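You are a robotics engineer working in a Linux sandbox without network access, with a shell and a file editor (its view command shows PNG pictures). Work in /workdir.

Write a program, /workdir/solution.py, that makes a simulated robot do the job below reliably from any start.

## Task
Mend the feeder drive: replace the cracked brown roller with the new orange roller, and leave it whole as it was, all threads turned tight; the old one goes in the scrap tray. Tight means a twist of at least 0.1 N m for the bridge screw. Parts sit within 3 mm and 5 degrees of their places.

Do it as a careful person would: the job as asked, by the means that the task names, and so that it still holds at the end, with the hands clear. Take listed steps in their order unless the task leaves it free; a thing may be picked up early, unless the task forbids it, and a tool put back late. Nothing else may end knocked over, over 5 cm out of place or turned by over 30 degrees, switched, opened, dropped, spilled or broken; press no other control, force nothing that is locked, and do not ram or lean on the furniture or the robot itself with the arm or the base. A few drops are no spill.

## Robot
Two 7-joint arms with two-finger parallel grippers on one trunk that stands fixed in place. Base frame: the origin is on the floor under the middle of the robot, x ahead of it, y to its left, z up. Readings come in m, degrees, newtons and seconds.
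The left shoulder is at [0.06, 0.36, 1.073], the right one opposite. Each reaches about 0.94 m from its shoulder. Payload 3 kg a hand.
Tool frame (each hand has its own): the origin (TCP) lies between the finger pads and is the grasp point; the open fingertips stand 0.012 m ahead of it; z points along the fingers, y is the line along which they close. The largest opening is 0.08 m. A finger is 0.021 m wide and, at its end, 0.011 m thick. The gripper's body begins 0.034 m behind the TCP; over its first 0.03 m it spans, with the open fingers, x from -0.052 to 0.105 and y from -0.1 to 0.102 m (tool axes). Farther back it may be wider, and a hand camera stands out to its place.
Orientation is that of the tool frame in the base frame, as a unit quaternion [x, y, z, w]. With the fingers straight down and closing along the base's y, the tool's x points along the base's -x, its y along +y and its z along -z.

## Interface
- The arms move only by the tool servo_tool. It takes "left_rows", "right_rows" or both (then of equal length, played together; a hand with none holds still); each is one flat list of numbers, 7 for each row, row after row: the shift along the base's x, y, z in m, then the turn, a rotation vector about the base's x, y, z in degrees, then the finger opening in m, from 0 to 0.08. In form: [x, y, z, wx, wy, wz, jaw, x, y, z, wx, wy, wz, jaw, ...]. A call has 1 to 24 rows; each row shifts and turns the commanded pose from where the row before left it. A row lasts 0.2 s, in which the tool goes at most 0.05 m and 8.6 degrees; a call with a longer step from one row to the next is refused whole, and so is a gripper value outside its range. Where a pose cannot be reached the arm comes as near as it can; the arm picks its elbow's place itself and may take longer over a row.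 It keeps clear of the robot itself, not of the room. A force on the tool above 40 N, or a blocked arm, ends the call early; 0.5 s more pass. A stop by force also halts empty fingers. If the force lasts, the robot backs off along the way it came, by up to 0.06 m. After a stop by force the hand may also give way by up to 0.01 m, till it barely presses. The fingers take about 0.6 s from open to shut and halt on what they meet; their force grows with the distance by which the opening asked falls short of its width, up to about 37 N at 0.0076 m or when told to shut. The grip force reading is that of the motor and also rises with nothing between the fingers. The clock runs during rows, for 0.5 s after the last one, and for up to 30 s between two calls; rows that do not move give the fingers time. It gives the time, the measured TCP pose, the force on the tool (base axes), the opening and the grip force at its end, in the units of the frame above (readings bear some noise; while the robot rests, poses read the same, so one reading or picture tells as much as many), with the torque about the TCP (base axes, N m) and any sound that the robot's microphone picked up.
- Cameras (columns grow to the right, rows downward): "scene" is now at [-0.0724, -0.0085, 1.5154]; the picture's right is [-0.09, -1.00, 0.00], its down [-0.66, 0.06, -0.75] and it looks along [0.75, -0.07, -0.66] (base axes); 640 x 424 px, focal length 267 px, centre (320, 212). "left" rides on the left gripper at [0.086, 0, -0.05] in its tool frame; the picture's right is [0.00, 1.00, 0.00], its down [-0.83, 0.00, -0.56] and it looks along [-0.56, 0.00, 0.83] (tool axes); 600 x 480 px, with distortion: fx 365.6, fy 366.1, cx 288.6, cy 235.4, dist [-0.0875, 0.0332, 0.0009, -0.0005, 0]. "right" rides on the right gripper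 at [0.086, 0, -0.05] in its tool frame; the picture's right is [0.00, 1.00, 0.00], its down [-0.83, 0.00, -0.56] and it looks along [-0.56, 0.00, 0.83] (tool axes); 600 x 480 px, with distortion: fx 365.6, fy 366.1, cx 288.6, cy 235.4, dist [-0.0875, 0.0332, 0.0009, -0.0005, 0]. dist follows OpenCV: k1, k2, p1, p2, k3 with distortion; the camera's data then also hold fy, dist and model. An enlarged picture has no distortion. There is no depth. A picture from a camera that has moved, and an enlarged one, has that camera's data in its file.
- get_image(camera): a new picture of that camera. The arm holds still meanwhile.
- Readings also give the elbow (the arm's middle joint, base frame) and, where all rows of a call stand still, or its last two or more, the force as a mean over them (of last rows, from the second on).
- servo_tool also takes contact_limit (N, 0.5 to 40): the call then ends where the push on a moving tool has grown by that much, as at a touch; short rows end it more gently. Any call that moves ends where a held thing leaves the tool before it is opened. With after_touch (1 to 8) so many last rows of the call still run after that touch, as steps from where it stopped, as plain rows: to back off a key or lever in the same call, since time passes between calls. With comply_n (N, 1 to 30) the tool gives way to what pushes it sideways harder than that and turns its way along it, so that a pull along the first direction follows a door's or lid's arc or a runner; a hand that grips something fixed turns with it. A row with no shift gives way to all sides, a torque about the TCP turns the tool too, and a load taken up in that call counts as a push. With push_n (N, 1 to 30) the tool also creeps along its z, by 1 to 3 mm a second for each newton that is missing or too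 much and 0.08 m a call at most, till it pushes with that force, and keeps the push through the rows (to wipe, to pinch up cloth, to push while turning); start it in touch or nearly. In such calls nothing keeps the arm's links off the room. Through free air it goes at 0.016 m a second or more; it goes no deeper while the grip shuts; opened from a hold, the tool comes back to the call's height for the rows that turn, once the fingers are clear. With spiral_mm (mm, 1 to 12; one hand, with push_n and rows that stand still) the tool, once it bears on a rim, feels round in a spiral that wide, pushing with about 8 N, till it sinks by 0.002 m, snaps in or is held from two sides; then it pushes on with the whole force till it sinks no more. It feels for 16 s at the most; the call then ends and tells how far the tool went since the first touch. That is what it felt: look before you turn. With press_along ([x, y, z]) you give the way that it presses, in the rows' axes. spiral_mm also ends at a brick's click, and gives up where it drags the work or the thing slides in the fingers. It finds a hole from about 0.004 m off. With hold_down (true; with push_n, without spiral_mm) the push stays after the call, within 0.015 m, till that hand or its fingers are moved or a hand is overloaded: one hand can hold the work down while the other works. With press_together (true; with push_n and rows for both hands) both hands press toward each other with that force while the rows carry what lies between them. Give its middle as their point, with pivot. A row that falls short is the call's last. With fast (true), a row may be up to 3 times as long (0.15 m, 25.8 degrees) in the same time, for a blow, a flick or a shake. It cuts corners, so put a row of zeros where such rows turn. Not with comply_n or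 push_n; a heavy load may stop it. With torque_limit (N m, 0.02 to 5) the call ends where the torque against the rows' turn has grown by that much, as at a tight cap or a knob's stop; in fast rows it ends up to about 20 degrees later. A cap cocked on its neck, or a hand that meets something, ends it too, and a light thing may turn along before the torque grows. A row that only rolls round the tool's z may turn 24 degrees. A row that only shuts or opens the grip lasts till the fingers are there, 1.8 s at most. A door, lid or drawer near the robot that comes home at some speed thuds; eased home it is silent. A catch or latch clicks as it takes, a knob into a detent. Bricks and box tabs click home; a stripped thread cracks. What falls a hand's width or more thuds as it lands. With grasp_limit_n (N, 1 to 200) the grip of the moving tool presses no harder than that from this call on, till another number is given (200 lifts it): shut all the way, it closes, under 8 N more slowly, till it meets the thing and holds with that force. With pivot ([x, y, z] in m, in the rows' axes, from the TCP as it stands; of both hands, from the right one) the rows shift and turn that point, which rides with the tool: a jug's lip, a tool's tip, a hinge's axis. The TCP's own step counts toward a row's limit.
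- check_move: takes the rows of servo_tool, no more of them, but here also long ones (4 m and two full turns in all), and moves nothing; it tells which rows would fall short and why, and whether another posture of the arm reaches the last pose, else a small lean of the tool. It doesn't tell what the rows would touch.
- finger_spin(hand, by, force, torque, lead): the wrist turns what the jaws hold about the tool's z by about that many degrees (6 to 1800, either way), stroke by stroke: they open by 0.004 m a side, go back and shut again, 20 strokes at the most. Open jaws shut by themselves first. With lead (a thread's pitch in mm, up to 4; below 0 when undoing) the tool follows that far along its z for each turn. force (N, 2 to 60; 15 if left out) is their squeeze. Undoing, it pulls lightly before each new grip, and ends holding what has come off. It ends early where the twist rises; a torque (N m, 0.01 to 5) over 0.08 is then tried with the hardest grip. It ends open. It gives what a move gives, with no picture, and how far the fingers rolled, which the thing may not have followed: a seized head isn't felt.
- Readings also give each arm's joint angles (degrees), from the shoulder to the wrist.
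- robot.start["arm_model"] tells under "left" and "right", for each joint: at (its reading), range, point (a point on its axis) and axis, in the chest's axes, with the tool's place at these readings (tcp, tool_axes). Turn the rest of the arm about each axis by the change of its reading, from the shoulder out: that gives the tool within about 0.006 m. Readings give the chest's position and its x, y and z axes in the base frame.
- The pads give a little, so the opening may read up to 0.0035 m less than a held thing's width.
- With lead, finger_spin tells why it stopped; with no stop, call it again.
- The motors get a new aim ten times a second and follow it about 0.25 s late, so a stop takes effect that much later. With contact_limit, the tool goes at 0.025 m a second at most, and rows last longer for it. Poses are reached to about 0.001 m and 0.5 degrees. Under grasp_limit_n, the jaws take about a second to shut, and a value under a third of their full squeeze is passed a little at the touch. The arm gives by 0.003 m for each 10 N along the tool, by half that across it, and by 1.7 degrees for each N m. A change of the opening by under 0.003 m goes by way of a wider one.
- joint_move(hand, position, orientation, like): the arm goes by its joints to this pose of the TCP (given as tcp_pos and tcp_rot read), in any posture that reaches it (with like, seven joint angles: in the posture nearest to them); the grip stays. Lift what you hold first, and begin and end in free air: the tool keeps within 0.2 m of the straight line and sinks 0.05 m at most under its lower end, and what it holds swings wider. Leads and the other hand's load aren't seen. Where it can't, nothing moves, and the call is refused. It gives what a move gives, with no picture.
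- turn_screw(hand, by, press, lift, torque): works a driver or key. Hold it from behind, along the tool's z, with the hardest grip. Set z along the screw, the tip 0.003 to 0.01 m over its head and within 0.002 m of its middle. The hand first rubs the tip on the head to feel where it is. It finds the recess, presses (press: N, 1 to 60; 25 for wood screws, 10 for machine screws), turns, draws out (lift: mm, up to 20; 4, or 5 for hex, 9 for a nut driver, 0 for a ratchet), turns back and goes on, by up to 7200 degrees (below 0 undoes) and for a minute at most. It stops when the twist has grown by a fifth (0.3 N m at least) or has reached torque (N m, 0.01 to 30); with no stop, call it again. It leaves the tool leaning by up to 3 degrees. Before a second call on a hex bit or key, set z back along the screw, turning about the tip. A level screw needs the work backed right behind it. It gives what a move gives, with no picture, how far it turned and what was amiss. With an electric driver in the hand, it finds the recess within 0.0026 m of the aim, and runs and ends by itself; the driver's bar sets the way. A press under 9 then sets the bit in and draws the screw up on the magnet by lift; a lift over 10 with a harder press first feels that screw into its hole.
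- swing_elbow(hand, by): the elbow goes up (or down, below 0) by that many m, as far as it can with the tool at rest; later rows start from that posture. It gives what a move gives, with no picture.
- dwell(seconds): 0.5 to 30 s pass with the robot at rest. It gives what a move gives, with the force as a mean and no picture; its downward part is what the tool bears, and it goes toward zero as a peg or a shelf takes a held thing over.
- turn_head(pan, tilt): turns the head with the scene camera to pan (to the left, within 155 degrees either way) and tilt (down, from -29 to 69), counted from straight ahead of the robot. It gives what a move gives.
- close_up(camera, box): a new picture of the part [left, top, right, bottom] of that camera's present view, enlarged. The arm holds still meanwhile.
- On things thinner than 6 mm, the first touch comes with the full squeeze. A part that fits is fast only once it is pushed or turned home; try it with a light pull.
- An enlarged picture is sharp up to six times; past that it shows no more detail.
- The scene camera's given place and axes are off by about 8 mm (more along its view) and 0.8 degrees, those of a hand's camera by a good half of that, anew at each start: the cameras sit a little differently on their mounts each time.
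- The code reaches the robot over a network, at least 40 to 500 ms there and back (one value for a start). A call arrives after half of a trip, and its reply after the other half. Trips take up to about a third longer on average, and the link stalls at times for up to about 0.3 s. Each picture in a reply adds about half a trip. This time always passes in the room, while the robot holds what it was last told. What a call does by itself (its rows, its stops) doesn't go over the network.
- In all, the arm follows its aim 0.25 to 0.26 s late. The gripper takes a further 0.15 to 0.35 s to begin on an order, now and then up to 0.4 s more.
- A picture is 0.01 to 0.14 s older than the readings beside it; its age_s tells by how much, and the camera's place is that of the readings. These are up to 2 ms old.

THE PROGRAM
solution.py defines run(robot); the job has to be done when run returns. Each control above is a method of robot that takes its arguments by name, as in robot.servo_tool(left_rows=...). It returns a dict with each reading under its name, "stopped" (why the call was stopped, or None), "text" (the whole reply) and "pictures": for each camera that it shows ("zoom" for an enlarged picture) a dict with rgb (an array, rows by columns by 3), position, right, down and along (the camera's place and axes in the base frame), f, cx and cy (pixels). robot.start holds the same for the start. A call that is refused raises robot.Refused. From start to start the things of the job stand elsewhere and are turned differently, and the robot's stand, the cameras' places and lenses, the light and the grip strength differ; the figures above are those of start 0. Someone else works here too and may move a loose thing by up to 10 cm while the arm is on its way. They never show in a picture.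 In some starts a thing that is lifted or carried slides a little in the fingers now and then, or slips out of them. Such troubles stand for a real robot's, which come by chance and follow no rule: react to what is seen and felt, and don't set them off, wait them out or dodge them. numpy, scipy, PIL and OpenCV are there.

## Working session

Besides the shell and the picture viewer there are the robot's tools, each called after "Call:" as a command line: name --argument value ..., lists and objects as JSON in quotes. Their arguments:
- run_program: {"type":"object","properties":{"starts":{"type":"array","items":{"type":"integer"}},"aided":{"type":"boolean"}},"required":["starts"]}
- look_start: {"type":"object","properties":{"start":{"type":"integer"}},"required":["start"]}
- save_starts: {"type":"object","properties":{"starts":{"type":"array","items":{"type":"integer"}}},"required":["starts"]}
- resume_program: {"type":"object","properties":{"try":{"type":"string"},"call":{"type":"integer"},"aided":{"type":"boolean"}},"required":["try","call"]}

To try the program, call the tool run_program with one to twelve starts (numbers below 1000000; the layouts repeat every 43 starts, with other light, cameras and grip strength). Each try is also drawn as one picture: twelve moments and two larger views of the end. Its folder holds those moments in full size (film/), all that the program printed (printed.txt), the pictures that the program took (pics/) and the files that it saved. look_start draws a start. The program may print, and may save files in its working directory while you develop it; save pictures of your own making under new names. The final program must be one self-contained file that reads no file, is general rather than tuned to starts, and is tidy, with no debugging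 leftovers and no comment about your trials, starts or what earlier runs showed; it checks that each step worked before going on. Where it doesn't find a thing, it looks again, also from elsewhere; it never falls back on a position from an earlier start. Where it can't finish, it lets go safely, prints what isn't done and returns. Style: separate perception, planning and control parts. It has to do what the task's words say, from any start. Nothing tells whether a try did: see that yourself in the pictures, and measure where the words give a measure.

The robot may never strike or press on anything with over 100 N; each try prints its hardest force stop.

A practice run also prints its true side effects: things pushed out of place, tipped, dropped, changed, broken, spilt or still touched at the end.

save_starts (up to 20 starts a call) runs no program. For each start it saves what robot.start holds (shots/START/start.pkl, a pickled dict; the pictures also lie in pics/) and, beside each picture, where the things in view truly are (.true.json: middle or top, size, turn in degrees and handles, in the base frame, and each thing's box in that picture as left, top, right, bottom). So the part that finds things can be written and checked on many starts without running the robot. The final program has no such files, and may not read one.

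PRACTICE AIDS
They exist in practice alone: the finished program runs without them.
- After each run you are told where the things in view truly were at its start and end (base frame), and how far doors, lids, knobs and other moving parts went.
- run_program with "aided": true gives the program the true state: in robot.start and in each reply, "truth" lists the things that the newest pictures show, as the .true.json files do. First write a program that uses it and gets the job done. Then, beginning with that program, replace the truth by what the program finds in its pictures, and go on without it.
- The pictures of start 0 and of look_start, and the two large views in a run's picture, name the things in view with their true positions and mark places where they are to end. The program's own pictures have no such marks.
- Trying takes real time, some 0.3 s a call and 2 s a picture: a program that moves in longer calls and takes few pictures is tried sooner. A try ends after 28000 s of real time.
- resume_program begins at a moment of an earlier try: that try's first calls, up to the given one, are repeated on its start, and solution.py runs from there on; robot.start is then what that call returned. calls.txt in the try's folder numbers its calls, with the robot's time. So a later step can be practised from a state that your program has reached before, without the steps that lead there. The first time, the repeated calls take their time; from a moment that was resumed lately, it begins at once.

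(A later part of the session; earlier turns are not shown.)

```bash
cd /workdir; cat src/2_things.py; cat dev/b.sh dev/debug.py dev/e2.py dev/L.sh dev/T.sh
```

```text
# ======================================================================================================================
# The things: a thing's frame lies in the middle of its underside
# ======================================================================================================================

BENCH = 0.74
AREA = ((0.45, 1.1), (-0.62, 0.52))
BITE = 0.0065  # from the grasp point to where the pads bear


@dataclass(eq=False)
class Thing:
    name: str
    top: np.ndarray  # points that cover it from above
    colour: str = ""


@dataclass
class Piece:
    """A convex piece of a part."""
    corners: np.ndarray
    colour: str
    marks: list = ()  # polygons that show on its top or, at z = 0, on its underside, each with its colour


@dataclass(eq=False, kw_only=True)
class Part(Thing):
    """A thing that can be picked up from wherever it lies."""
    pieces: list  # from the bottom up
    grip: float  # height of the grasp point over its underside
    width: tuple  # the least and the most that the opening may be while it is held
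    jaw: float  # the opening that fits round it on its seat
    rests: list  # the tilts, about its y and x axes, in which it may come to rest
    steady: float  # the tilt from which it surely drops back upright
    wobble: float = 8  # how far it may be tilted from the nearest of its rests
    poise: float = 0.08  # how much it counts for a pose that it lies flat
    slides: tuple = (0,)  # how far along its y axis it may be gripped from its middle
    seat: np.ndarray = None  # its pose on the drive
    mouth: float = 0.055  # height over the bench at which it meets its pin or hole

    @property
    def height(self):
        return self.top[0, 2]

    @property
    def radius(self):
        return self.top[:, :2].max(axis=0).min()

    @property
    def oblong(self):
        return self.top[:, :2].max() > 2 * self.radius

    @cached_property
    def corners(self):
        return np.vstack([piece.corners for piece in self.pieces])

    @property
    def waist(self):
        """The point that belongs between the pads, however it lies."""
        return np.array([0, 0, self.grip - BITE])

    def lowest(self, frame):
        return apply(frame, self.corners)[:, 2].min()


def slab(length, width, height):
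    return grid(np.arange(-length / 2, length / 2 + 1e-6, 0.002), np.arange(-width / 2, width / 2 + 1e-6, 0.002), height)


def disc(radius, height):
    points = slab(2 * radius, 2 * radius, height)
    return points[norm(points[:, :2], axis=1) <= radius]


PLATE_TOP, PIN_TOP, BRIDGE_TOP, HEAD_TOP = 0.016, 0.055, 0.051, 0.056
ROLLER_PIN, POSTS = 0.0225, (0.07, -0.07)
STROKE, LEAD = 244, 0.0007  # what the fingers turn a screw by in one grip, and how far that moves it
THREAD = 1200  # what a screw takes at the least before its head comes down on the bridge
TWIST = 0.27  # N m that a screw is tightened to
HOLDER_TOP, DRIVER_GRIP, CAP_MIDDLE, DRIVER_TOP = 0.07, 0.183, 0.196, 0.209

BLOCK = Thing("black block", slab(0.02, 0.044, 0.05) - (0.096, 0, 0))
DRIVE = Thing("feeder drive", np.vstack([
    slab(0.22, 0.11, PLATE_TOP), BLOCK.top, slab(0.012, 0.024, 0.04) + (0, 0.04, 0),
    disc(0.023, 0.04) - (ROLLER_PIN, 0, 0), *(disc(0.009, 0.047) + (u, 0, 0) for u in POSTS),
    *(disc(0.004, PIN_TOP) + (u, 0, 0) for u in (ROLLER_PIN, -ROLLER_PIN))]))
TRAY = Thing("scrap tray", slab(0.13, 0.1, 0.03), "red")
HOLDER = Thing("holder", disc(0.04, HOLDER_TOP))
DRIVER = Thing("screwdriver", np.vstack([HOLDER.top, disc(0.018, DRIVER_TOP)]), "yellow")


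def ring(name, colour, radius, height, core, **fields):
    marks = [(circle(core, (0, 0, z), 20), "any") for z in (0, height)]
    return Part(name, disc(radius, height), colour, rests=[(0, tilt) for tilt in (0, 20, 45, 70, 90)], steady=45,
                pieces=[Piece(cylinder(radius - 0.0002, 0.0003, height - 0.0003), colour, marks)], **fields)


BRIDGE = Part("bridge", np.vstack([slab(0.016, 0.022, 0.021), slab(0.164, 0.024, 0.004)]), "black",
              pieces=[Piece(grid((-0.082, 0.082), (-0.012, 0.012), (0, 0.004)), "any",
                            [(rectangle((-0.082, 0.082), (-0.012, 0.012), 0.004), "any")] +
                            [(circle(0.004, (x, 0, z), 20), "dark") for x in (*POSTS, ROLLER_PIN, -ROLLER_PIN) for z in (0, 0.004)]),
                      Piece(grid((-0.0076, 0.0076), (-0.011, 0.011), (0.004, 0.0192)), "dark")],
              seat=flat((0, 0, 0.047)), grip=0.0228, width=(0.0123, 0.0183), jaw=0.03,
              rests=[(0, 0), (8, 0), (17, 0), (0, 25), (0, 90), (8, 90), (-8, 90)], steady=60)
SPACER = ring("spacer", "yellow", 0.01, 0.009, 0.0043, seat=flat((ROLLER_PIN, 0, 0.037)), grip=0.0135, width=(0.0156, 0.0216), jaw=0.032)
OLD_ROLLER, NEW_ROLLER = (
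    ring(name, colour, 0.018, 0.018, 0.009, seat=flat((ROLLER_PIN, 0, 0.019), 65), grip=0.017, width=(0.031, 0.039), jaw=0.046)
    for name, colour in (("cracked roller", "brown"), ("new roller", "orange")))
SCREWS = [Part("screw", disc(0.006, 0.0124),
               pieces=[Piece(np.vstack([circle(0.002), cylinder(0.00285, 0.001, 0.0084)]), "any", [(circle(0.002, count=12), "any")]),
                       Piece(np.vstack([cylinder(0.00535, 0.0084, 0.0113), circle(0.0043, (0, 0, 0.0124))]), "any",
                             [(circle(0.0043, (0, 0, 0.0124)), "any")])],
               seat=flat((u, 0, 0.047)), grip=0.0168, width=(0.0065, 0.0135), jaw=0.019, mouth=BRIDGE_TOP,
               rests=[(0, tilt) for tilt in (0, 71, 180)], steady=8, wobble=1, poise=0) for u in POSTS]


def barrel(colour, *sections):
    """A round piece of the lying screwdriver, from pairs of a distance toward its tip and a radius."""
    return Piece(apply(DRIVER_AXIS, np.vstack([circle(radius, (0, 0, along), 16) for along, radius in sections])), colour)


DRIVER_AXIS = pose((0, 0, 0.016), turn("x", -93.5))
FALLEN_TIP = apply(DRIVER_AXIS, (0, 0, 0.164))
FALLEN = Part("fallen screwdriver", np.vstack([slab(0.032, 0.104, 0.032) + (0, 0.005, 0), slab(0.004, 0.108, 0.014) + (0, 0.11, 0)]),
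              "black", pieces=[barrel("yellow", (-0.031, 0.016), (-0.04, 0.0135), (-0.046, 0.005)),
                               barrel("any", (0.057, 0.0027), (0.163, 0.0027)),
                               barrel("yellow", (0.033, 0.013), (0.053, 0.0135), (0.057, 0.01)),
                               barrel("dark", (0.032, 0.013), (0.012, 0.016), (-0.031, 0.016))],
              grip=0.017, width=(0.002, 0.036), jaw=0.04, slides=(0, 0.02, -0.02, 0.04, 0.08, 0.11),
              rests=[(0, tilt) for tilt in (0, -8, -16, 10, 25)], steady=60, poise=0.2)

#!/bin/bash
cd /workdir; cat src/[1-6]_*.py > solution.py; [ "$1" = final ] || cat dev/debug.py $1 >> solution.py; python3 -m py_compile solution.py && wc -l solution.py


# ---- development only
import pickle, sys, traceback
np.set_printoptions(precision=4, suppress=True, linewidth=170)
_LOG = open('log.txt', 'w')
_print = print
def log(*a):
    _LOG.write(' '.join(str(x) for x in a) + '\n'); _LOG.flush()
def print(*a):
    log('!!!', *a); _print(*a)
def _who():
    return '.'.join([f.name for f in traceback.extract_stack()[:-2] if (f.name in vars(Job) and f.name not in ('run','attempt')) or f.name in ('travel','feel','grip','roll','move')][-3:])
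_state = {'n': 0, 'truth': {}, 'job': None}
def _truth(r):
    for t in r.get('truth') or []:
        if 'centre' in t: _state['truth'].setdefault(t['name'], []); 
    return '; '.join('%s %s %s/%s' % (t['name'].split()[-1][:6] + t['name'][0], np.round(np.array(t['centre']) * 1e3).astype(int).tolist(), t.get('yaw'), t.get('tilt')) for t in r.get('truth') or [] if 'centre' in t and not any(k in t['name'] for k in ('leaflet', 'sprocket', 'radio')))
class _Spy:
    def __init__(s, robot): s._r = robot; s.start = robot.start; s.Refused = robot.Refused
    def __getattr__(s, name):
        def call(**k):
            r = getattr(s._r, name)(**k); _state['n'] += 1
            side = 'left' if 'left_rows' in k or k.get('camera') == 'left' else 'right'
            extra = [l for l in r['text'].split('\n') if not l.startswith(('left_', 'right_', 'chest', 'head', 't:', 'left joints', 'right joints', 'truth', 'stops so far', 'picture'))]
            if name == 'servo_tool':
                M = pose(r[side + '_tcp_pos'], Rotation.from_quat(r[side + '_tcp_rot']).as_matrix())
                log(_state['n'], side[0], _who(), 't%.0f' % r['t'], np.round(M[:3, 3] * 1e3, 1), 'y%.0f/%.1f' % (hand_yaw(side, M), lean_of(M)), 'F', r[side + '_wrist_force'], 'Mz', r[side + '_moment'][2], 'g', r[side + '_finger_gap'], 'j%.0f,%.0f,%.0f' % tuple(r[side + '_joint angles'][:3]), ' | '.join(extra).replace("; the commanded pose now lies on the row's line, as far along as the tool got", '').replace('the force on the tool changed by as much as was asked', 'touch'))
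                if 'push_n' in k or 'torque_limit' in k: log('      T:', _truth(r))
            else:
                log(_state['n'], name, k.get('camera'), _who()); log('      T:', _truth(r))
                j = _state['job']
                if j and k.get('camera') in ('left', 'right'):
                    h = getattr(j, side); _state.setdefault('meta', {})[_state['n']] = dict(aim=h.aim.copy(), mount=h.mount.copy(), gap=h.gap, measured=h.measured, who=_who(), held=h.held, load=h.load and h.load.name, places={t.name + ('2' if t is SCREWS[1] else ''): f for t, f in j.places.items()}, stack=[p.name for p in j.stack], truth=r.get('truth'))
                    pickle.dump(_state['meta'], open('meta.pkl', 'wb'))
            return r
        return call
_fit, _search = fit, search
def fit(view, guess, edges, freedom):
    T, q = _fit(view, guess, edges, freedom)
    if not _quiet and sys._getframe(1).f_code.co_name not in ('fit_pads', '<listcomp>') and sys._getframe(2).f_code.co_name != 'fit_pads': log('      fit', sys._getframe(2 if sys._getframe(1).f_code.co_name == 'best_fit' else 1).f_code.co_name, np.round(T[:3, 3] * 1e3, 1), 'y%.1f/%.1f q%.2f' % (yaw_of(T), tilt_of(T), q), 'd', np.round((inv(guess) @ T)[:3, 3] * 1e3, 1))
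    return T, q
_register = Hand.register
def register(self, picture):
    _register(self, picture); log('      mount', self.side, np.round(self.mount[:3, 3] * 1e3, 1), np.round(Rotation.from_matrix(self.mount[:3, :3]).as_euler('xyz', degrees=True), 2))
Hand.register = register
_locate = locate
def locate(view, part, *a):
    global _quiet
    _quiet = True; T = _locate(view, part, *a); _quiet = False
    log('      locate', part.name, None if T is None else (np.round(apply(T, (0, 0, part.height / 2)) * 1e3, 1), 'y%.0f/%.0f q%.2f' % (yaw_of(T), tilt_of(T), _fit(view, T, part_edges(view, T, part.pieces), (.002, .002, 1e-5, 1e-5, 1e-5, 1e-5))[1]))); return T
_quiet = False
def search(view, clues, *a, **k):
    T, q = _search(view, clues, *a, **k); log('      search', clues[0][0], np.round(T[:3, 3] * 1e3), 'y%.0f q%.2f' % (yaw_of(T), q)); return T, q
_THINGS = {t.name: t for t in globals().values() if isinstance(t, Thing)}
class _P(pickle.Pickler):
    def persistent_id(s, o): return o.name if isinstance(o, Thing) else '#robot' if isinstance(o, _Spy) else None
class _U(pickle.Unpickler):
    def persistent_load(s, k): return _state['robot'] if k == '#robot' else _THINGS[k]
    def find_class(s, m, n): return globals()[n] if n in ('Job', 'Hand', 'Layout', 'View') else super().find_class(m, n)
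_attempt = Job.attempt
def attempt(self, name, step):
    log('=====', _state['n'], name); return _attempt(self, name, step)
Job.attempt = attempt
def run(robot):
    _state['robot'] = robot = _Spy(robot); _state['job'] = job = Job(robot); job.run()
_free = Layout.free_spot
def free_spot(self, *a, **k):
    np.save('clutter.npy', self.clutter); return _free(self, *a, **k)
Layout.free_spot = free_spot

# emulated drops inside the whole job
import zlib
_drop = {'left': None, 'plan': {}}
_play = Hand.play
def play(self, rows, **o):
    name = self.load and self.load.name
    if name is None: _drop['left'] = None
    elif _drop['left'] is None and _drop['plan'].get(name):
        _drop['left'] = _drop['plan'][name].pop(0) or 9
    if name and _drop['left'] is not None and not o.keys() & {'push_n', 'contact_limit'}:
        rows = [np.array(r) for r in rows]
        for k, r in enumerate(rows):
            _drop['left'] -= norm(r[:3])
            if _drop['left'] < 0:
                rows = rows[:k + 4]
                for q in rows[max(0, k - 1):]: q[6] = self.gap + 0.006
                _drop['left'] = None; lost = self.load; self.load = None
                _play(self, rows); self.grip(0)
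                print('dropped', lost.name, _state['n'])
                raise Setback('the %s slipped (emulated)' % lost.name)
    return _play(self, rows, **o)
Hand.play = play
_steps = Job.steps
def steps(self):
    rng = np.random.default_rng(zlib.crc32(self.robot.start['pictures']['scene']['rgb'].tobytes()) + SEED)
    _drop['plan'] = PLAN(lambda a, b: rng.uniform(a, b))
    return KEEP(self, _steps(self))
Job.steps = steps
#!/bin/bash
# L.sh run [from] [to] : log lines between two call numbers
f=$(ls -d /workdir/runs/$1 2>/dev/null || ls -d /workdir/runs/$1* | tail -1)/log.txt
awk -v a=${2:-0} -v b=${3:-99999} -v T=${T:-0} '/^[0-9]+ /{n=$1} n>=a && n<=b && (T || !/^ +T:/)' $f | cut -c1-${W:-210}
#!/bin/bash
# T.sh run from to pattern : log with the truth of things that match
T=1 W=3000 /workdir/dev/L.sh $1 $2 $3 | python3 -c "
import sys,re
last=None
for l in sys.stdin:
    l=l.rstrip()
    if l.strip().startswith('T:'):
        l='; '.join(x.strip() for x in l.split('T:')[1].split(';') if re.search('$4',x))
        if l and l!=last: print('      T',l)
        last=l
    else: print(l.replace('; the commanded pose is now the measured one','').replace('approached as far as the arm can: ','')[:${W:-230}])"
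```

```bash
cd /workdir; cat src/3_perception.py
```

```text
# ======================================================================================================================
# Perception
# ======================================================================================================================

class View:
    """A picture with the model of the camera that took it."""

    def __init__(self, picture, frame=None):
        axes = Rotation.from_matrix(np.column_stack([picture[key] for key in ("right", "down", "along")]))
        self.frame = pose(picture["position"], axes.as_matrix()) if frame is None else frame
        self.image = picture["rgb"].astype(np.float32)
        self.size = np.array(self.image.shape[1::-1])
        self.focal = np.array([picture["f"], picture.get("fy", picture["f"])])
        self.centre = np.array([picture["cx"], picture["cy"]])
        self.distortion = np.array(picture.get("dist", np.zeros(5)), float)
        self.clear = np.ones(self.image.shape[:2], np.uint8)

    def mask_fingers(self, tool, gap):
        for side in (1, -1):
            pad = grid((-0.0105, 0.0105), (0, 0.011), (0.012, -0.008))
            shank = np.vstack([grid((-0.0105, 0.0105), (0.004, 0.015), -0.004), grid((-0.012, 0.012), (0.006, 0.032), -0.045)])
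            for body in (pad, shank):
                pixels = self.project(apply(tool, (body + (0, gap / 2, 0)) * (1, side, 1)))
                cv2.fillConvexPoly(self.clear, cv2.convexHull(pixels.astype(np.int32)), 0)

    def project(self, points):
        local = apply(inv(self.frame), points)
        x, y = np.moveaxis(local[..., :2] / np.maximum(local[..., 2:], 0.01), -1, 0)
        k1, k2, p1, p2, k3 = self.distortion
        r2 = np.minimum(x * x + y * y, 4)
        gain = 1 + r2 * (k1 + r2 * (k2 + r2 * k3))
        bent = [x * gain + 2 * p1 * x * y + p2 * (r2 + 2 * x * x), y * gain + 2 * p2 * x * y + p1 * (r2 + 2 * y * y)]
        return np.stack(bent, -1) * self.focal + self.centre

    def ray(self, pixel):
        bent = (np.asarray(pixel, float) - self.centre) / self.focal
        straight = cv2.undistortPoints(bent.reshape(1, 1, 2), np.eye(3), self.distortion).ravel()
        return self.frame[:3, :3] @ np.r_[straight, 1]

    def sees(self, points, border=8):
        pixels = self.project(points)
        inside = np.all((pixels > border) & (pixels < self.size - border), axis=-1)
        column, row = np.clip(pixels, 0, self.size - 1).astype(int).T
        return inside & (self.clear[row, column] > 0)

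    def sample(self, pixels, image=None):
        pixels = np.clip(pixels - 0.5, -9, 9999).astype(np.float32)
        return cv2.remap(self.image if image is None else image, pixels[..., 0], pixels[..., 1], cv2.INTER_CUBIC)

    @cached_property
    def features(self):
        """Maps of brightness, of edge strength and of each colour, free of the camera's colour cast."""
        smooth = cv2.GaussianBlur(self.image, (0, 0), 0.8)
        greys = smooth[np.ptp(smooth, axis=2) < 0.3 * smooth.max(axis=2)]
        tint = np.median(greys[greys.sum(axis=1) >= np.median(greys.sum(axis=1))], axis=0)
        red, green, blue = np.moveaxis(smooth / tint, 2, 0)
        total = red + green + blue + 0.1
        redness, yellowness, light = (red - green) / total, (green - blue) / total, np.log(total / 3.1)
        strength, hue = np.hypot(redness, yellowness), np.degrees(np.arctan2(yellowness, redness))
        maps = {"light": light, "redness": redness,
                "edge": np.minimum(np.hypot(*np.gradient(light)), 0.06) / 0.06,
                "black": np.clip(-light, 0, 1) * np.clip(cv2.blur(redness - yellowness, (5, 5)) / 0.06, 0.15, 1) * (cv2.dilate(redness, np.ones((5, 5))) < 0.13),
                "red": (strength > 0.17) & (hue > -25) & (hue < 12),
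                "orange": (strength > 0.26) & (hue > 13) & (hue < 47),
                "yellow": (strength > 0.13) & (hue > 48) & (hue < 95),
                "brown": (strength > 0.08) & (strength < 0.28) & (hue > -10) & (hue < 40) & (light < -0.3)}
        return {name: values.astype(np.float32) * self.clear for name, values in maps.items()}


# ---- Coarse search. A clue says that a feature is higher at some points of a thing than at others, and by how much.

def line(start, end, count=9):
    return np.linspace(start, end, count)


def clues_for(thing):
    if thing is DRIVE:
        beside = line((-0.08, -0.031, PLATE_TOP), (0.085, -0.03, PLATE_TOP))
        rim = np.vstack([line((-0.1, -0.051, PLATE_TOP), (0.1, -0.051, PLATE_TOP), 3), beside,
                         line((0.1, -0.04, PLATE_TOP), (0.1, 0.04, PLATE_TOP), 5)])
        surround = np.vstack([line((-0.1, -0.075, 0), (0.1, -0.075, 0)), line((0.13, -0.04, 0), (0.13, 0.04, 0), 5)])
        white = line((-0.074, -0.044, PLATE_TOP), (-0.006, -0.044, PLATE_TOP))
        red = line((0.041, -0.043, PLATE_TOP), (0.079, -0.043, PLATE_TOP))
        return [("light", white, beside, 0.6), ("light", surround, rim, 0.6), ("redness", red, beside[5:], 0.17),
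                ("redness", red, line((0.041, -0.064, PLATE_TOP), (0.079, -0.064, PLATE_TOP)), 0.17)]
    if thing is TRAY:
        return [("red", grid(np.linspace(-0.058, 0.058, 7), np.linspace(-0.043, 0.043, 5), 0.02),
                 np.vstack([grid((-0.08, 0.08), np.linspace(-0.04, 0.04, 5), 0.02),
                            grid(np.linspace(-0.05, 0.05, 5), (-0.065, 0.065), 0.02)]), 0.9)]
    if thing is DRIVER:
        return [("yellow", circle(0.009, (0, 0, 0.195), 8), circle(0.035, (0, 0, 0.195), 8), 0.9),
                ("light", circle(0.035, (0, 0, 0.15), 8), circle(0.005, (0, 0, 0.15), 8), 0.8)]
    middle = (0, 0, 0.75 * thing.height)
    if thing is BRIDGE:
        return [("black", circle(0.003, middle, 6), circle(0.02, middle, 12), 0.5)]
    if thing is FALLEN:
        handle, shaft = line((0, -0.02, 0.024), (0, 0.02, 0.024)), line((0, 0.075, 0.01), (0, 0.12, 0.01))
        return [("yellow", circle(0.006, (0, 0.044, 0.024), 8), circle(0.027, (0, 0.044, 0.024), 12), 0.8),
                ("black", handle, np.vstack([handle + (x, 0, 0) for x in (-0.028, 0.028)]), 0.35),
                ("edge", shaft, np.vstack([shaft + (x, 0, 0) for x in (-0.016, 0.016)]), 0.6)]
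    if thing in SCREWS:
        return [("edge", circle(0.0025, middle, 8), circle(0.014, middle, 16), 0.8)]
    return [(thing.colour, circle(0.6 * thing.radius, middle, 12), circle(1.9 * thing.radius, middle, 12), 0.9)]


def search(view, clues, area, yaws=(0,), step=0.003, doubted=()):
    """The level pose within an area that meets the clues best, and how well: about 1 where the thing is.

    Places that are doubted come later.
    """
    margin = int(max(norm(points[:, :2], axis=1).max() for clue in clues for points in clue[1:3]) / step) + 1
    xs, ys = (np.arange(low - margin * step, high + margin * step, step) for low, high in area)
    distance = norm(view.frame[:3, 3] - (xs.mean(), ys.mean(), BENCH))
    cell, layers = np.ones([int(step * view.focal[0] / distance / 2) * 2 + 1] * 2, np.uint8), {}

    def mean_at(feature, points, yaw):
        key = feature, points[0, 2]
        if key not in layers:
            pixels = view.project(grid(xs, ys, BENCH + key[1])).reshape(len(xs), len(ys), 2)
            image = cv2.dilate(view.features[feature], cell) if feature == "edge" else view.features[feature]
            layers[key] = cv2.GaussianBlur(view.sample(pixels, cv2.blur(image, cell.shape)), (0, 0), 0.6)
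        cells = np.rint(points @ turn("z", yaw).T / step).astype(int) + margin
        rows, columns = weight.shape
        return sum(layers[key][i:i + rows, j:j + columns] for i, j, _ in cells) / len(cells)

    weight = np.ones((len(xs) - 2 * margin, len(ys) - 2 * margin))
    for x, y in doubted:
        weight[np.hypot(xs[margin:-margin, None] - x, ys[margin:-margin] - y) < 0.015] *= 0.6
    results = []
    for yaw in yaws:
        met = [np.clip((mean_at(feature, high, yaw) - mean_at(feature, low, yaw)) / full, 0, 1.5)
               for feature, high, low, full in clues]
        score = cv2.GaussianBlur(np.prod(met, axis=0) ** (1 / len(met)), (0, 0), 0.6)
        i, j = np.unravel_index((score * weight).argmax(), score.shape)
        results.append((score[i, j] * weight[i, j], flat((xs[i + margin], ys[j + margin], BENCH), yaw), score[i, j]))
    return max(results, key=lambda result: result[0])[1:]


def around(frame, span):
    return [(value - span, value + span) for value in frame[:2, 3]]


def spot(view, thing, area=AREA, doubted=()):
    """Where a thing stands, to a few millimetres of what the camera tells, or None."""
    yaws = {DRIVE: range(-180, 180, 4), FALLEN: range(-180, 180, 4), TRAY: range(-180, 0, 10)}.get(thing, (0,))
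    found, score = search(view, clues_for(thing), area, yaws, 0.002 if isinstance(thing, Part) else 0.003, doubted)
    return found if score > (0.35 if isinstance(thing, Part) else 0.5) else None


# ---- Fine fit. An edge is a row: a point, the direction there, and the colour by which the inner side stands out.

TINTS = {"light": np.full(3, 1 / 3), "dark": np.full(3, -1 / 3), "any": np.zeros(3),
         "red": np.array([1, -0.5, -0.5]), "brown": np.array([1, -0.5, -0.5]),
         "orange": np.array([1, -0.2, -0.8]), "yellow": np.array([0.5, 0.5, -1])}


def segments(starts, ends, tint, spacing):
    """Evenly spaced edges along straight lines."""
    steps = ends - starts
    counts = np.maximum(1, np.rint(norm(steps, axis=1) / spacing)).astype(int)
    shares = np.concatenate([(np.arange(count) + 0.5) / count for count in counts])[:, None]
    starts, steps = np.repeat(starts, counts, axis=0), np.repeat(steps, counts, axis=0)
    return np.c_[starts + shares * steps, steps / norm(steps, axis=1, keepdims=True), np.tile(TINTS[tint], (len(steps), 1))]


def loop(corners, tint, spacing=0.004):
    """The edges of a polygon that runs counter-clockwise."""
    return segments(corners, np.roll(corners, -1, axis=0), tint, spacing)


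def spacing_in(view, frame):
    return 4 * norm(frame[:3, 3] - view.frame[:3, 3]) / view.focal[0]


def outline(view, frame, points, tint):
    """The silhouette of a convex body."""
    return loop(points[ConvexHull(view.project(apply(frame, points))).vertices[::-1]], tint, spacing_in(view, frame))


def averted(view, frame, edges, margin=0):
    """For the edges of a top face: whether the wall below is turned away from the camera."""
    camera = apply(inv(frame), view.frame[:3, 3])
    return np.sum((camera - edges[:, :3]) * np.cross(edges[:, 3:6], (0, 0, 1)), axis=1) < margin


def drive_edges(view, frame, closed):
    plate = loop(rectangle((-0.11, 0.11), (-0.055, 0.055), 0.0145), "dark", 0.011)
    edges = [loop(rectangle((-0.08, 0), (-0.0494, -0.0382), PLATE_TOP), "light"),
             loop(rectangle((0.035, 0.085), (-0.0498, -0.0358), PLATE_TOP), "red"), plate[averted(view, frame, plate)]]
    if closed:
        bridge = loop(rectangle((-0.082, 0.082), (-0.012, 0.012), BRIDGE_TOP), "light", 0.006)
        edges.append(bridge[averted(view, frame, bridge, 0.04)])
    else:
        edges += [loop(circle(0.0025, (u, 0, 0.047), 10), "dark") for u in POSTS]
    return np.vstack(edges)


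def part_edges(view, frame, pieces):
    """The outlines of a part's pieces and the marks on their faces, as far as they show."""
    camera_z = apply(inv(frame), view.frame[:3, 3])[2]
    edges, nearer = [], []
    for piece in pieces[::-1] if camera_z > 0 else pieces:
        marks = [loop(mark, tint, spacing_in(view, frame)) for mark, tint in piece.marks
                 if camera_z > mark[0, 2] > 0 or camera_z < mark[0, 2] == 0]
        shown = np.vstack([outline(view, frame, piece.corners, piece.colour), *marks])
        for hull in nearer:
            shown = shown[np.any(view.project(apply(frame, shown[:, :3])) @ hull[:, :2].T + hull[:, 2] > 2, axis=1)]
        edges.append(shown)
        nearer.append(ConvexHull(view.project(apply(frame, piece.corners))).equations)
    edges = np.vstack(edges)
    return edges[np.sort(np.unique(view.project(apply(frame, edges[:, :3])) // 4, axis=0, return_index=True)[1])]


def pad_edges(gap):
    """The outer edges of the two finger pads, in the tool's frame."""
    lines = np.array([((86, 27, 108.4), (86, 77, 108.4)), ((86, 94, 95), (87, 94, -35)),
                      ((73, 80, -48), (-67, 80, -48)), ((-81, 67, -48), (-81, 33, -48))]) * 1e-4 + (0, gap / 2, 0)
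    lines = np.vstack([lines[:, ::-1], lines * (1, -1, 1)])
    return segments(lines[:, 0], lines[:, 1], "dark", 0.0013)


def crosswise(directions):
    return directions[:, ::-1] * (-1, 1)


def in_picture(view, frame, edges):
    """The edges' pixels and their outward normals."""
    pixels = view.project(apply(frame, edges[:, :3]))
    along = view.project(apply(frame, edges[:, :3] + 1e-4 * edges[:, 3:6])) - pixels
    return pixels, crosswise(along) / norm(along, axis=1, keepdims=True)


def contrast(steps, edges):
    return np.where(edges[:, 6:].any(axis=1), np.sum(steps * edges[:, 6:], axis=-1), np.abs(steps).mean(axis=-1))


def best_shift(view, frame, edges, freedom):
    """The shift, along the first two free axes and in units of their freedom, that meets the most edges, and their mean step."""
    pixels, normals = in_picture(view, frame, edges)
    axes = np.flatnonzero(freedom[:3] > 0.001)[:2]
    flows = np.array([in_picture(view, frame @ pose(np.eye(3)[axis] * freedom[axis]), edges)[0] - pixels for axis in axes])
    ranges = [np.linspace(-1, 1, 2 * int(min(30, norm(flow, axis=1).mean() / 1.5)) + 3) for flow in flows]
    shifts = np.stack(np.meshgrid(*ranges), -1).reshape(-1, len(axes))
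    pixels = pixels + np.tensordot(shifts, flows, 1)
    across, along = (view.sample(pixels - 1.5 * way) - view.sample(pixels + 1.5 * way) for way in (normals, crosswise(normals)))
    steps = np.clip(contrast(across, edges) - 2 * np.abs(along).mean(axis=-1), 0, 10).mean(axis=1)
    return shifts[steps.argmax()] @ np.eye(6)[axes], steps.max()


def trace(view, frame, edges, reach):
    """For each edge the strongest step within reach across it: its pixel, the normal, and whether there is one."""
    pixels, normals = in_picture(view, frame, edges)
    offsets = np.arange(-reach - 2, reach + 2.01, 0.5)
    across = pixels + normals * offsets[:, None, None]
    profile = sum(view.sample(across + side * crosswise(normals)) for side in (-1, 0, 1)) / 3
    steps = contrast(-2 * gaussian_filter1d(profile, 1.2, axis=0, order=1), edges)
    peak = steps[4:-4].argmax(axis=0) + 4
    before, top, after = (steps[peak + side, np.arange(len(edges))] for side in (-1, 0, 1))
    offset = offsets[peak] + 0.5 * np.clip(0.5 * (before - after) / np.minimum(before - 2 * top + after, -1e-6), -1, 1)
    return pixels + normals * offset[:, None], normals, (top > 3) & (peak > 4) & (peak < len(offsets) - 5)


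def fit(view, guess, edges, freedom):
    """Fits edges to a picture. Returns the pose and the share of the edges that lie on a step in the picture.

    freedom is how far the guess may be off, along and about its own three axes.
    """
    edges = edges[view.sees(apply(guess, edges[:, :3]))]
    if len(edges) < 20:
        return guess, 0
    freedom = np.array(freedom)
    change = best_shift(view, guess, edges, freedom)[0]
    for reach in (8, 5, 3, 2, 2):
        pixels, normals, found = trace(view, guess @ twist(change * freedom), edges, reach)
        scale = max(0.25, reach / 6 - 0.2)

        def distances(values):
            offsets = view.project(apply(guess @ twist(values * freedom), edges[:, :3])) - pixels
            return np.sum(offsets * normals, axis=1)[found]

        apart, step = distances(change), np.zeros(6)
        slopes = np.column_stack([distances(change + unit / 100) - apart for unit in np.eye(6)]) * 100
        for _ in range(12):
            weighted = slopes.T / (scale ** 2 + (apart + slopes @ step) ** 2)
            step = -np.linalg.solve(weighted @ slopes + np.eye(6), weighted @ apart + change)
        change = change + step
    return guess @ twist(change * freedom), np.sum(np.abs(distances(change)) < 0.8) / len(edges)


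def best_fit(view, guesses, edges, freedom, least):
    """The best fit from several guesses, or None if too small a share of its edges is met."""
    best = None
    for guess in guesses:
        found, share = fit(view, guess, edges, freedom)
        if share > least:
            best, least = found, share
        if share > 0.75:
            break
    return best


def fit_drive(view, guess, closed, tilt=0.1):
    guesses = [guess @ flat((0, 0, 0), yaw) for yaw in (0, 1.5, -1.5, 3, -3)]
    return best_fit(view, guesses, drive_edges(view, guess, closed), (0.012, 0.012, 0.01, tilt, tilt, 2.5), 0.45)


def anchored_edges(view, pieces, anchor, local):
    """A part's edges in the frame of an anchor, in which it has a local pose."""
    edges = part_edges(view, anchor @ local, pieces)
    return np.c_[apply(local, edges[:, :3]), edges[:, 3:6] @ local[:3, :3].T, edges[:, 6:]]


def fit_part(view, pieces, anchor, local, freedom):
    """Fits a part that is free to shift along and to turn about the axes of an anchor."""
    for _ in range(2):
        anchor, share = fit(view, anchor, anchored_edges(view, pieces, anchor, local), freedom)
    return anchor @ local, share


def fit_resting(view, part, guess, span):
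    """Fits a part that rests about as guessed, within a span. One that rests firmly keeps its tilt and its height."""
    anchor, tilt = pose(apply(guess, part.waist)), part.wobble
    local = inv(anchor) @ guess
    if is_flat(guess):
        local, tilt = pose(rotation=align(guess[:3, 2], (0, 0, np.sign(guess[2, 2])))) @ local, 1e-3
    found, share = fit_part(view, part.pieces, anchor, local, (span, span, 0.003, tilt, tilt, 3 if part.oblong else 8))
    ray, rise = apply(found, part.waist) - view.frame[:3, 3], part.lowest(guess) - part.lowest(found)
    return pose(ray * rise / ray[2]) @ found if tilt <= 1 else found, share - 20 * abs(rise)


def supports(part, point):
    """The heights at which a part may rest with its middle at a point of the drive's frame."""
    inside = min(0.11 - abs(point[0]), 0.055 - abs(point[1]))
    rules = [(0, inside < 0.012 or part.oblong), (PLATE_TOP, inside > -0.012), (0.037, inside > 0.02), (BRIDGE_TOP, inside > 0.02)]
    if part.seat is not None:
        rules.append((part.seat[2, 3], norm(point[:2] - part.seat[:2, 3]) < 0.01))
    return [height for height, holds in rules if holds]


def colour_spot(part, place):
    """The point at which a part shows its colour. The bridge does so on whichever face of its knob is up."""
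    corners = apply(place, part.corners if part in SCREWS else part.pieces[-1].corners)
    return np.r_[corners.mean(axis=0)[:2], corners[:, 2].max() if part is BRIDGE else corners[:, 2].mean()]


def colour_met(view, part, place):
    """From 0 to 1, how far the picture has a part's colour where it should."""
    if not part.colour:
        return 0.28
    pixels = view.project(circle(0.004 if part is BRIDGE else 0.6 * part.radius, colour_spot(part, place), 12))
    return np.clip(view.sample(pixels[None], view.features[part.colour]).mean(), 0, 1)


def locate(view, part, point, drive):
    """The pose of a part that shows at a point, whatever it rests on and in whichever way, or None."""
    camera, freedom = view.frame[:3, 3], np.array([0.8, 0.8, 0, 0, 0, 0]) * part.radius
    best, best_score = None, 0.57
    for level, (pitch, roll) in product((0, PLATE_TOP, 0.019, 0.037, 0.047, BRIDGE_TOP), part.rests):
        guesses = []
        for yaw in range(0, 360, 4 if part.oblong else 12 if roll % 180 else 360):
            local = pose(rotation=turn("xyz", (roll, pitch, yaw)))
            local = pose(-colour_spot(part, local)) @ local
            height = BENCH + level - part.lowest(local)
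            anchor = pose(camera + (point - camera) * (height - camera[2]) / (point[2] - camera[2]))
            if level in supports(part, (inv(drive) @ anchor)[:3, 3]):
                edges = anchored_edges(view, part.pieces, anchor, local)
                shift, step = best_shift(view, anchor, edges[::len(edges) // 100 + 1], freedom)
                guess = anchor @ twist(shift * freedom) @ local
                guesses.append((step * (0.4 + colour_met(view, part, guess)), guess))
        for _, guess in sorted(guesses, key=lambda guess: guess[0])[-4:]:
            found, share = fit_resting(view, part, guess, part.radius / 3)
            score = share + part.poise * is_flat(found) + 0.4 * colour_met(view, part, found)
            if score > best_score:
                best, best_score = found, score
    return best


def agree(part, first, second):
    """Whether two poses of a part are alike, as far as its looks tell."""
    axes = np.abs(np.sum(first[:3, :3] * second[:3, :3], axis=0))
    apart = norm(apply(first, part.waist) - apply(second, part.waist))
    return apart < 0.005 and axes[2] > 0.96 and (axes[0] > 0.996 or not part.oblong)


def confirm(view, part, place):
    """A part's pose if it is plainly where it's thought to be, else None."""
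    found, share = fit_resting(view, part, place, 0.006)
    return found if share > 0.42 and agree(part, found, place) else None


def fit_held(view, part, tool, held):
    """A held part's pose in the tool's frame: as before, unless it has plainly slid or tipped. None if it doesn't show."""
    pieces, tilt = (part.pieces[1:], 1e-3) if part is BRIDGE else (part.pieces, 5)
    found, share = fit_part(view, pieces, tool, held, (1e-5, 3e-4, 0.008, 1e-3, tilt, 1e-3))
    found = inv(tool) @ found
    if share < 0.25:
        return None
    return found if abs(found[2, 3] - held[2, 3]) > 0.003 or lean_of(found) > 8 else held


def find_cap(view, near):
    """Where the standing screwdriver is, by the middle of its yellow cap, or None."""
    guess = spot(view, DRIVER, around(near, 0.04))
    if guess is None:
        return None
    cap, camera = apply(guess, (0, 0, CAP_MIDDLE)), view.frame[:3, 3]
    _, labels, stats, middles = cv2.connectedComponentsWithStats(np.uint8(view.features["yellow"]))
    column, row = np.int32(np.clip(view.project(cap), 0, view.size - 1))
    label = labels[row, column]
    across = np.sqrt(stats[label, cv2.CC_STAT_AREA]) * apply(inv(view.frame), cap)[2] / view.focal[0]
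    ray = view.ray(middles[label] + 0.5)
    return flat(camera + ray * (cap[2] - camera[2]) / ray[2] - (0, 0, CAP_MIDDLE)) if 0.018 < across < 0.04 else None


def tip_pixel(view, guess):
    """The pixel of the held screwdriver's dark tip, which shows over bare bench at the top of its shaft, or None."""
    millimetre = 0.001 * view.focal[0] / apply(inv(view.frame), guess)[2]
    light = view.features["light"]
    blurred, apart = cv2.blur(light, (int(3 * millimetre),) * 2), int(6 * millimetre)
    beside = np.min([np.roll(blurred, shift, axis) for shift, axis in ((apart, 1), (-apart, 1), (apart, 0))], axis=0)
    darker = (beside - blurred)[apart:-apart, apart:-apart]
    row, column = np.unravel_index(darker.argmax(), darker.shape)
    tip = light[row:row + 2 * apart, column:column + 2 * apart] < blurred[row + apart, column + apart] + darker.max() / 2
    top = np.argmax(tip.sum(axis=1) > 2.5 * millimetre)
    columns = np.nonzero(tip[top + int(1.5 * millimetre):top + int(4 * millimetre)])[1]
    if darker.max() < 0.3 or not columns.size:
        return None
    return np.array([column + columns.mean() + 0.5, row + top - 0.2 * millimetre])


def fit_pads(view, tool, gap):
    """The tool's pose as the camera sees it, or None."""
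    guesses = [pose(view.frame[:3, 2] * depth) @ tool for depth in sorted(np.arange(-0.03, 0.031, 0.003), key=abs)]
    return best_fit(view, guesses, pad_edges(gap), (0.012, 0.012, 0.005, 1e-3, 1e-3, 0.6), 0.7)


def find_drive(view, guess, closed, tilt=0.1):
    found = fit_drive(view, guess, closed, tilt)
    if found is None:
        guess = spot(view, DRIVE, around(guess, 0.13))
        found = None if guess is None else fit_drive(view, guess, closed, tilt)
    return found


def holds_roller(view, tray):
    """Whether a roller's bright bush shows in the tray."""
    top = (0, 0, 0.004 + OLD_ROLLER.height)
    return search(view, [("light", circle(0.0065, top, 8), circle(0.014, top, 12), 0.6)], around(tray, 0.035))[1] > 0.45


# ---- The rest of the bench

CELL, NO_BENCH, LOW, TALL = 0.005, 0.001, 0.025, 0.27
CELLS = np.stack(np.meshgrid(*(np.arange(low, high, CELL) for low, high in AREA), [BENCH], indexing="ij"), -1)[:, :, 0]


def silhouettes(view, places):
    mask = np.zeros_like(view.clear)
    for thing, frame in places.items():
        body = apply(frame, np.vstack([thing.top, thing.top * (1, 1, 0)]))
        cv2.fillConvexPoly(mask, cv2.convexHull(view.project(body).astype(np.int32)), 1)
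    return mask


def clutter(view, places):
    """For each cell the height of whatever stands there, apart from the things at these places."""
    known = cv2.dilate(silhouettes(view, places), np.ones((13, 13), np.uint8))
    smooth = cv2.morphologyEx(np.uint8(view.features["edge"] < 0.5), cv2.MORPH_OPEN, np.ones((3, 3), np.uint8))
    labels = cv2.connectedComponents(smooth, connectivity=4)[1]
    beside = cv2.dilate(known, np.ones((15, 15), np.uint8)) > known
    bench = labels == np.bincount(labels[beside & (labels > 0)]).argmax()
    bench &= np.abs(view.features["light"] - np.median(view.features["light"][bench])) < 0.35
    bench = cv2.morphologyEx(bench | known, cv2.MORPH_CLOSE, np.ones((5, 5), np.uint8))
    bare = view.sample(view.project(CELLS), bench.astype(np.float32)) > 0.5
    standing = np.uint8(np.maximum.accumulate(bare, axis=0) & ~bare)
    standing = cv2.morphologyEx(standing, cv2.MORPH_OPEN, np.ones((3, 3), np.uint8))
    tall = cv2.morphologyEx(standing, cv2.MORPH_OPEN, cv2.getStructuringElement(cv2.MORPH_ELLIPSE, (17, 17)))
    return np.select([tall > 0, standing > 0, ~bare], [TALL, LOW, NO_BENCH], 0)
```

```bash
cd /workdir; dev/b.sh; cat dev/S.py | head -30; python3 dev/S.py 054 | cut -c1-200 | head -60
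```

```text
1809 solution.py
# summary of a run
import sys,glob,re
for d in sorted(glob.glob('/workdir/runs/%s*'%sys.argv[1]),key=lambda d:int(d.split('start')[1])):
    L=open(d+'/log.txt').read().split('\n'); n=0; out=[]
    for l in L:
        m=re.match(r'(\d+) ',l)
        if m: n=int(m.group(1))
        if l.startswith('!!!') and 'mended' not in l: out.append('%d:%s'%(n,l[4:].replace('Trying to ','')))
        if '40 N' in l: out.append('%d:40N'%n)
    print(d.split('_')[-1],*out,sep='\n   ' if len(out)>1 else ' ')
start43 439:put the drive back in its place: the drive won't slide
start44
   405:put in the second screw: can't find the screw
   485:put in the second screw: something is in the way of the screw
   569:put in the second screw: can't find the screw
   668:put in the second screw: can't find the screw
   764:put in the second screw: can't find the screw
   769:Not done: put in the second screw; tighten the screws; put the screwdriver back; put the drive back in its place
start48 262:40N
start49
   303:put in the second screw: the screw has tipped in the fingers
   416:40N
start50
start51
   92:take out the second screw: the right hand was stopped on its way
   253:put in the first screw: the screw slipped out of the fingers
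   330:put in the first screw: can't find the screw
   410:put in the first screw: the left hand can't get where it should
   502:put in the first screw: can't find the screw
   582:put in the first screw: can't find the screw
   588:Not done: put in the first screw; put in the second screw; tighten the screws; put the screwdriver back; put the drive back in its place
start53
   283:put on the new roller: the new roller doesn't go on its pin
   333:put on the bridge: the bridge slipped out of the fingers
   416:40N
start55
   22:bring the drive within reach: the fingers missed the knob
   30:bring the drive within reach: the fingers missed the knob
   38:bring the drive within reach: the fingers missed the knob
   46:bring the drive within reach: the fingers missed the knob
   54:bring the drive within reach: the fingers missed the knob
   60:Not done: bring the drive within reach; take out the first screw; take out the second screw; take off the bridge; take off the spacer; take off the cracked roller; put the cracked roller in the 
start56
   159:take off the cracked roller: something is in the way of the cracked roller
   313:put in the first screw: something is in the way of the screw
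   325:put in the first screw: something is in the way of the screw
   412:put in the first screw: something is in the way of the screw
   420:put in the first screw: something is in the way of the screw
   429:put in the first screw: something is in the way of the screw
   435:Not done: put in the first screw; put in the second screw; tighten the screws; put the screwdriver back; put the drive back in its place
start58 220:put on the bridge: the bridge slipped out of the fingers
start59
   224:put on the new roller: the new roller has tipped in the fingers
   328:40N
start61
   128:take off the bridge: the bridge slipped out of the fingers
   277:40N
   277:put in the first screw: the fingers missed the screw
   350:40N
   440:put the drive back in its place: the drive won't slide
```

Call:
run_program --starts '[44,56,51,55]' --aided true

```text
start 44: the program ran to its end; ended at 817 s after 418 calls; force stops 0; side effects: none; picture: runs/057_start44/film.png
truly, at the start (base frame, m): feeder drive base middle [0.73, -0.023, 0.767], turned -139.0 degrees; tape sprocket middle [0.747, -0.008, 0.772], turned -139.0 degrees; new orange roller middle [0.701, -0.25, 0.749], turned -16.0 degrees; brass spacer middle [0.713, -0.038, 0.781], turned -139.0 degrees; steel bridge middle [0.73, -0.023, 0.797], turned -139.0 degrees; bridge screw middle [0.782, 0.023, 0.789], turned -139.0 degrees; bridge screw middle [0.677, -0.069, 0.789], turned -139.0 degrees; cracked brown roller middle [0.713, -0.038, 0.768], turned -139.0 degrees; scrap top [0.85, 0.3, 0.744], turned -90.0 degrees; cross screwdriver middle [0.832, -0.255, 0.846], turned -107.0 degrees; scrap tray middle [0.85, 0.3, 0.755], turned -90.0 degrees
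truly, at the end (base frame, m): feeder drive base middle [0.731, -0.024, 0.767], turned -138.0 degrees; tape sprocket middle [0.748, -0.009, 0.772], turned -138.0 degrees; new orange roller middle [0.715, -0.039, 0.768], turned 15.0 degrees; steel bridge middle [0.731, -0.024, 0.797], turned -139.0 degrees; bridge screw middle [0.784, 0.022, 0.789], turned 89.0 degrees; bridge screw middle [0.679, -0.071, 0.789], turned -12.0 degrees; cracked brown roller middle [0.858, 0.299, 0.753], turned 162.0 degrees; scrap top [0.85, 0.3, 0.744], turned -90.0 degrees
The feeder drive is mended.

start 56: the program ran to its end; ended at 1582 s after 935 calls; force stops 4, the hardest at 40 N; side effects: none; picture: runs/057_start56/film.png
truly, at the start (base frame, m): feeder drive base middle [0.7, -0.016, 0.767], turned -73.0 degrees; tape sprocket middle [0.693, 0.005, 0.772], turned -73.0 degrees; new orange roller middle [0.673, -0.286, 0.749], turned -115.0 degrees; brass spacer middle [0.706, -0.038, 0.781], turned -73.0 degrees; steel bridge middle [0.7, -0.016, 0.797], turned -73.0 degrees; bridge screw middle [0.68, 0.051, 0.789], turned -73.0 degrees; bridge screw middle [0.72, -0.084, 0.789], turned -73.0 degrees; cracked brown roller middle [0.706, -0.038, 0.768], turned -73.0 degrees; scrap top [0.8, 0.25, 0.744], turned -90.0 degrees; cross screwdriver middle [0.782, -0.306, 0.846], turned -107.0 degrees; scrap tray middle [0.8, 0.25, 0.755], turned -90.0 degrees
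truly, at the end (base frame, m): feeder drive base middle [0.699, -0.015, 0.767], turned -74.0 degrees; tape sprocket middle [0.693, 0.006, 0.772], turned -74.0 degrees; new orange roller middle [0.705, -0.038, 0.768], turned -49.0 degrees; brass spacer middle [0.705, -0.037, 0.781], turned -53.0 degrees; steel bridge middle [0.699, -0.016, 0.797], turned -74.0 degrees; bridge screw middle [0.676, -0.425, 0.746], turned -52.0 degrees; bridge screw middle [0.672, -0.244, 0.744], turned 173.0 degrees; cracked brown roller middle [0.805, 0.248, 0.753], turned -134.0 degrees; scrap top [0.801, 0.25, 0.744], turned -90.0 degrees; cross screwdriver middle [0.782, -0.306, 0.846], turned -107.0 degrees
Trying to put in the first screw: lost sight of the drive
Trying to put in the first screw: the screw has tipped in the fingers
Trying to put in the first screw: the drive is out of reach
Trying to put in the first screw: the right hand can't get where it should
Trying to put in the first screw: the right hand can't get where it should
Trying to take the hands away: the right hand can't get where it should
Trying to take the hands away: the right hand can't get where it should
Not done: put in the first screw; put in the second screw; tighten the screws; put the screwdriver back; put the drive back in its place

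start 51: the program ran to its end; ended at 1016 s after 543 calls; force stops 0; side effects: none; picture: runs/057_start51/film.png
truly, at the start (base frame, m): feeder drive base middle [0.768, 0.011, 0.767], turned -93.0 degrees; tape sprocket middle [0.769, 0.034, 0.772], turned -93.0 degrees; new orange roller middle [0.687, -0.245, 0.749], turned -51.0 degrees; brass spacer middle [0.767, -0.011, 0.781], turned -93.0 degrees; steel bridge middle [0.768, 0.011, 0.797], turned -93.0 degrees; bridge screw middle [0.772, 0.081, 0.789], turned -93.0 degrees; bridge screw middle [0.764, -0.059, 0.789], turned -93.0 degrees; cracked brown roller middle [0.767, -0.011, 0.768], turned -93.0 degrees; scrap top [0.85, 0.3, 0.744], turned -90.0 degrees; cross screwdriver middle [0.832, -0.255, 0.846], turned -107.0 degrees; scrap tray middle [0.85, 0.3, 0.755], turned -90.0 degrees
truly, at the end (base frame, m): feeder drive base middle [0.767, 0.009, 0.767], turned -93.0 degrees; tape sprocket middle [0.768, 0.032, 0.772], turned -94.0 degrees; new orange roller middle [0.765, -0.013, 0.768], turned 33.0 degrees; brass spacer middle [0.765, -0.014, 0.781], turned -83.0 degrees; steel bridge middle [0.767, 0.009, 0.797], turned -94.0 degrees; bridge screw middle [0.763, -0.061, 0.789], turned 163.0 degrees; cracked brown roller middle [0.855, 0.298, 0.753], turned -2.0 degrees; scrap top [0.851, 0.3, 0.744], turned -90.0 degrees
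Trying to put in the first screw: the screw doesn't go on its pin
The feeder drive is mended.

start 55: the program ran to its end; ended at 1081 s after 493 calls; force stops 0; side effects: none; picture: runs/057_start55/film.png
truly, at the start (base frame, m): feeder drive base middle [0.765, -0.005, 0.767], turned -116.0 degrees; tape sprocket middle [0.775, 0.015, 0.772], turned -116.0 degrees; new orange roller middle [0.688, -0.18, 0.749], turned -73.0 degrees; brass spacer middle [0.755, -0.026, 0.781], turned -116.0 degrees; steel bridge middle [0.765, -0.005, 0.797], turned -116.0 degrees; bridge screw middle [0.795, 0.058, 0.789], turned -116.0 degrees; bridge screw middle [0.735, -0.068, 0.789], turned -116.0 degrees; cracked brown roller middle [0.755, -0.026, 0.768], turned -116.0 degrees; scrap top [0.8, 0.25, 0.744], turned -90.0 degrees; cross screwdriver middle [0.782, -0.306, 0.846], turned -107.0 degrees; scrap tray middle [0.8, 0.25, 0.755], turned -90.0 degrees
truly, at the end (base frame, m): feeder drive base middle [0.765, -0.005, 0.767], turned -117.0 degrees; tape sprocket middle [0.775, 0.015, 0.772], turned -117.0 degrees; new orange roller middle [0.755, -0.025, 0.768], turned -5.0 degrees; steel bridge middle [0.764, -0.006, 0.797], turned -117.0 degrees; bridge screw middle [0.733, -0.068, 0.789], turned -7.0 degrees; cracked brown roller middle [0.806, 0.248, 0.753], turned -180.0 degrees; scrap top [0.8, 0.25, 0.744], turned -90.0 degrees; cross screwdriver middle [0.782, -0.304, 0.846], turned -121.0 degrees
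Trying to take out the first screw: the right hand was stopped on its way
Trying to take out the first screw: the screw doesn't lift
Trying to take out the second screw: the fingers missed the screw
The feeder drive is mended.
```

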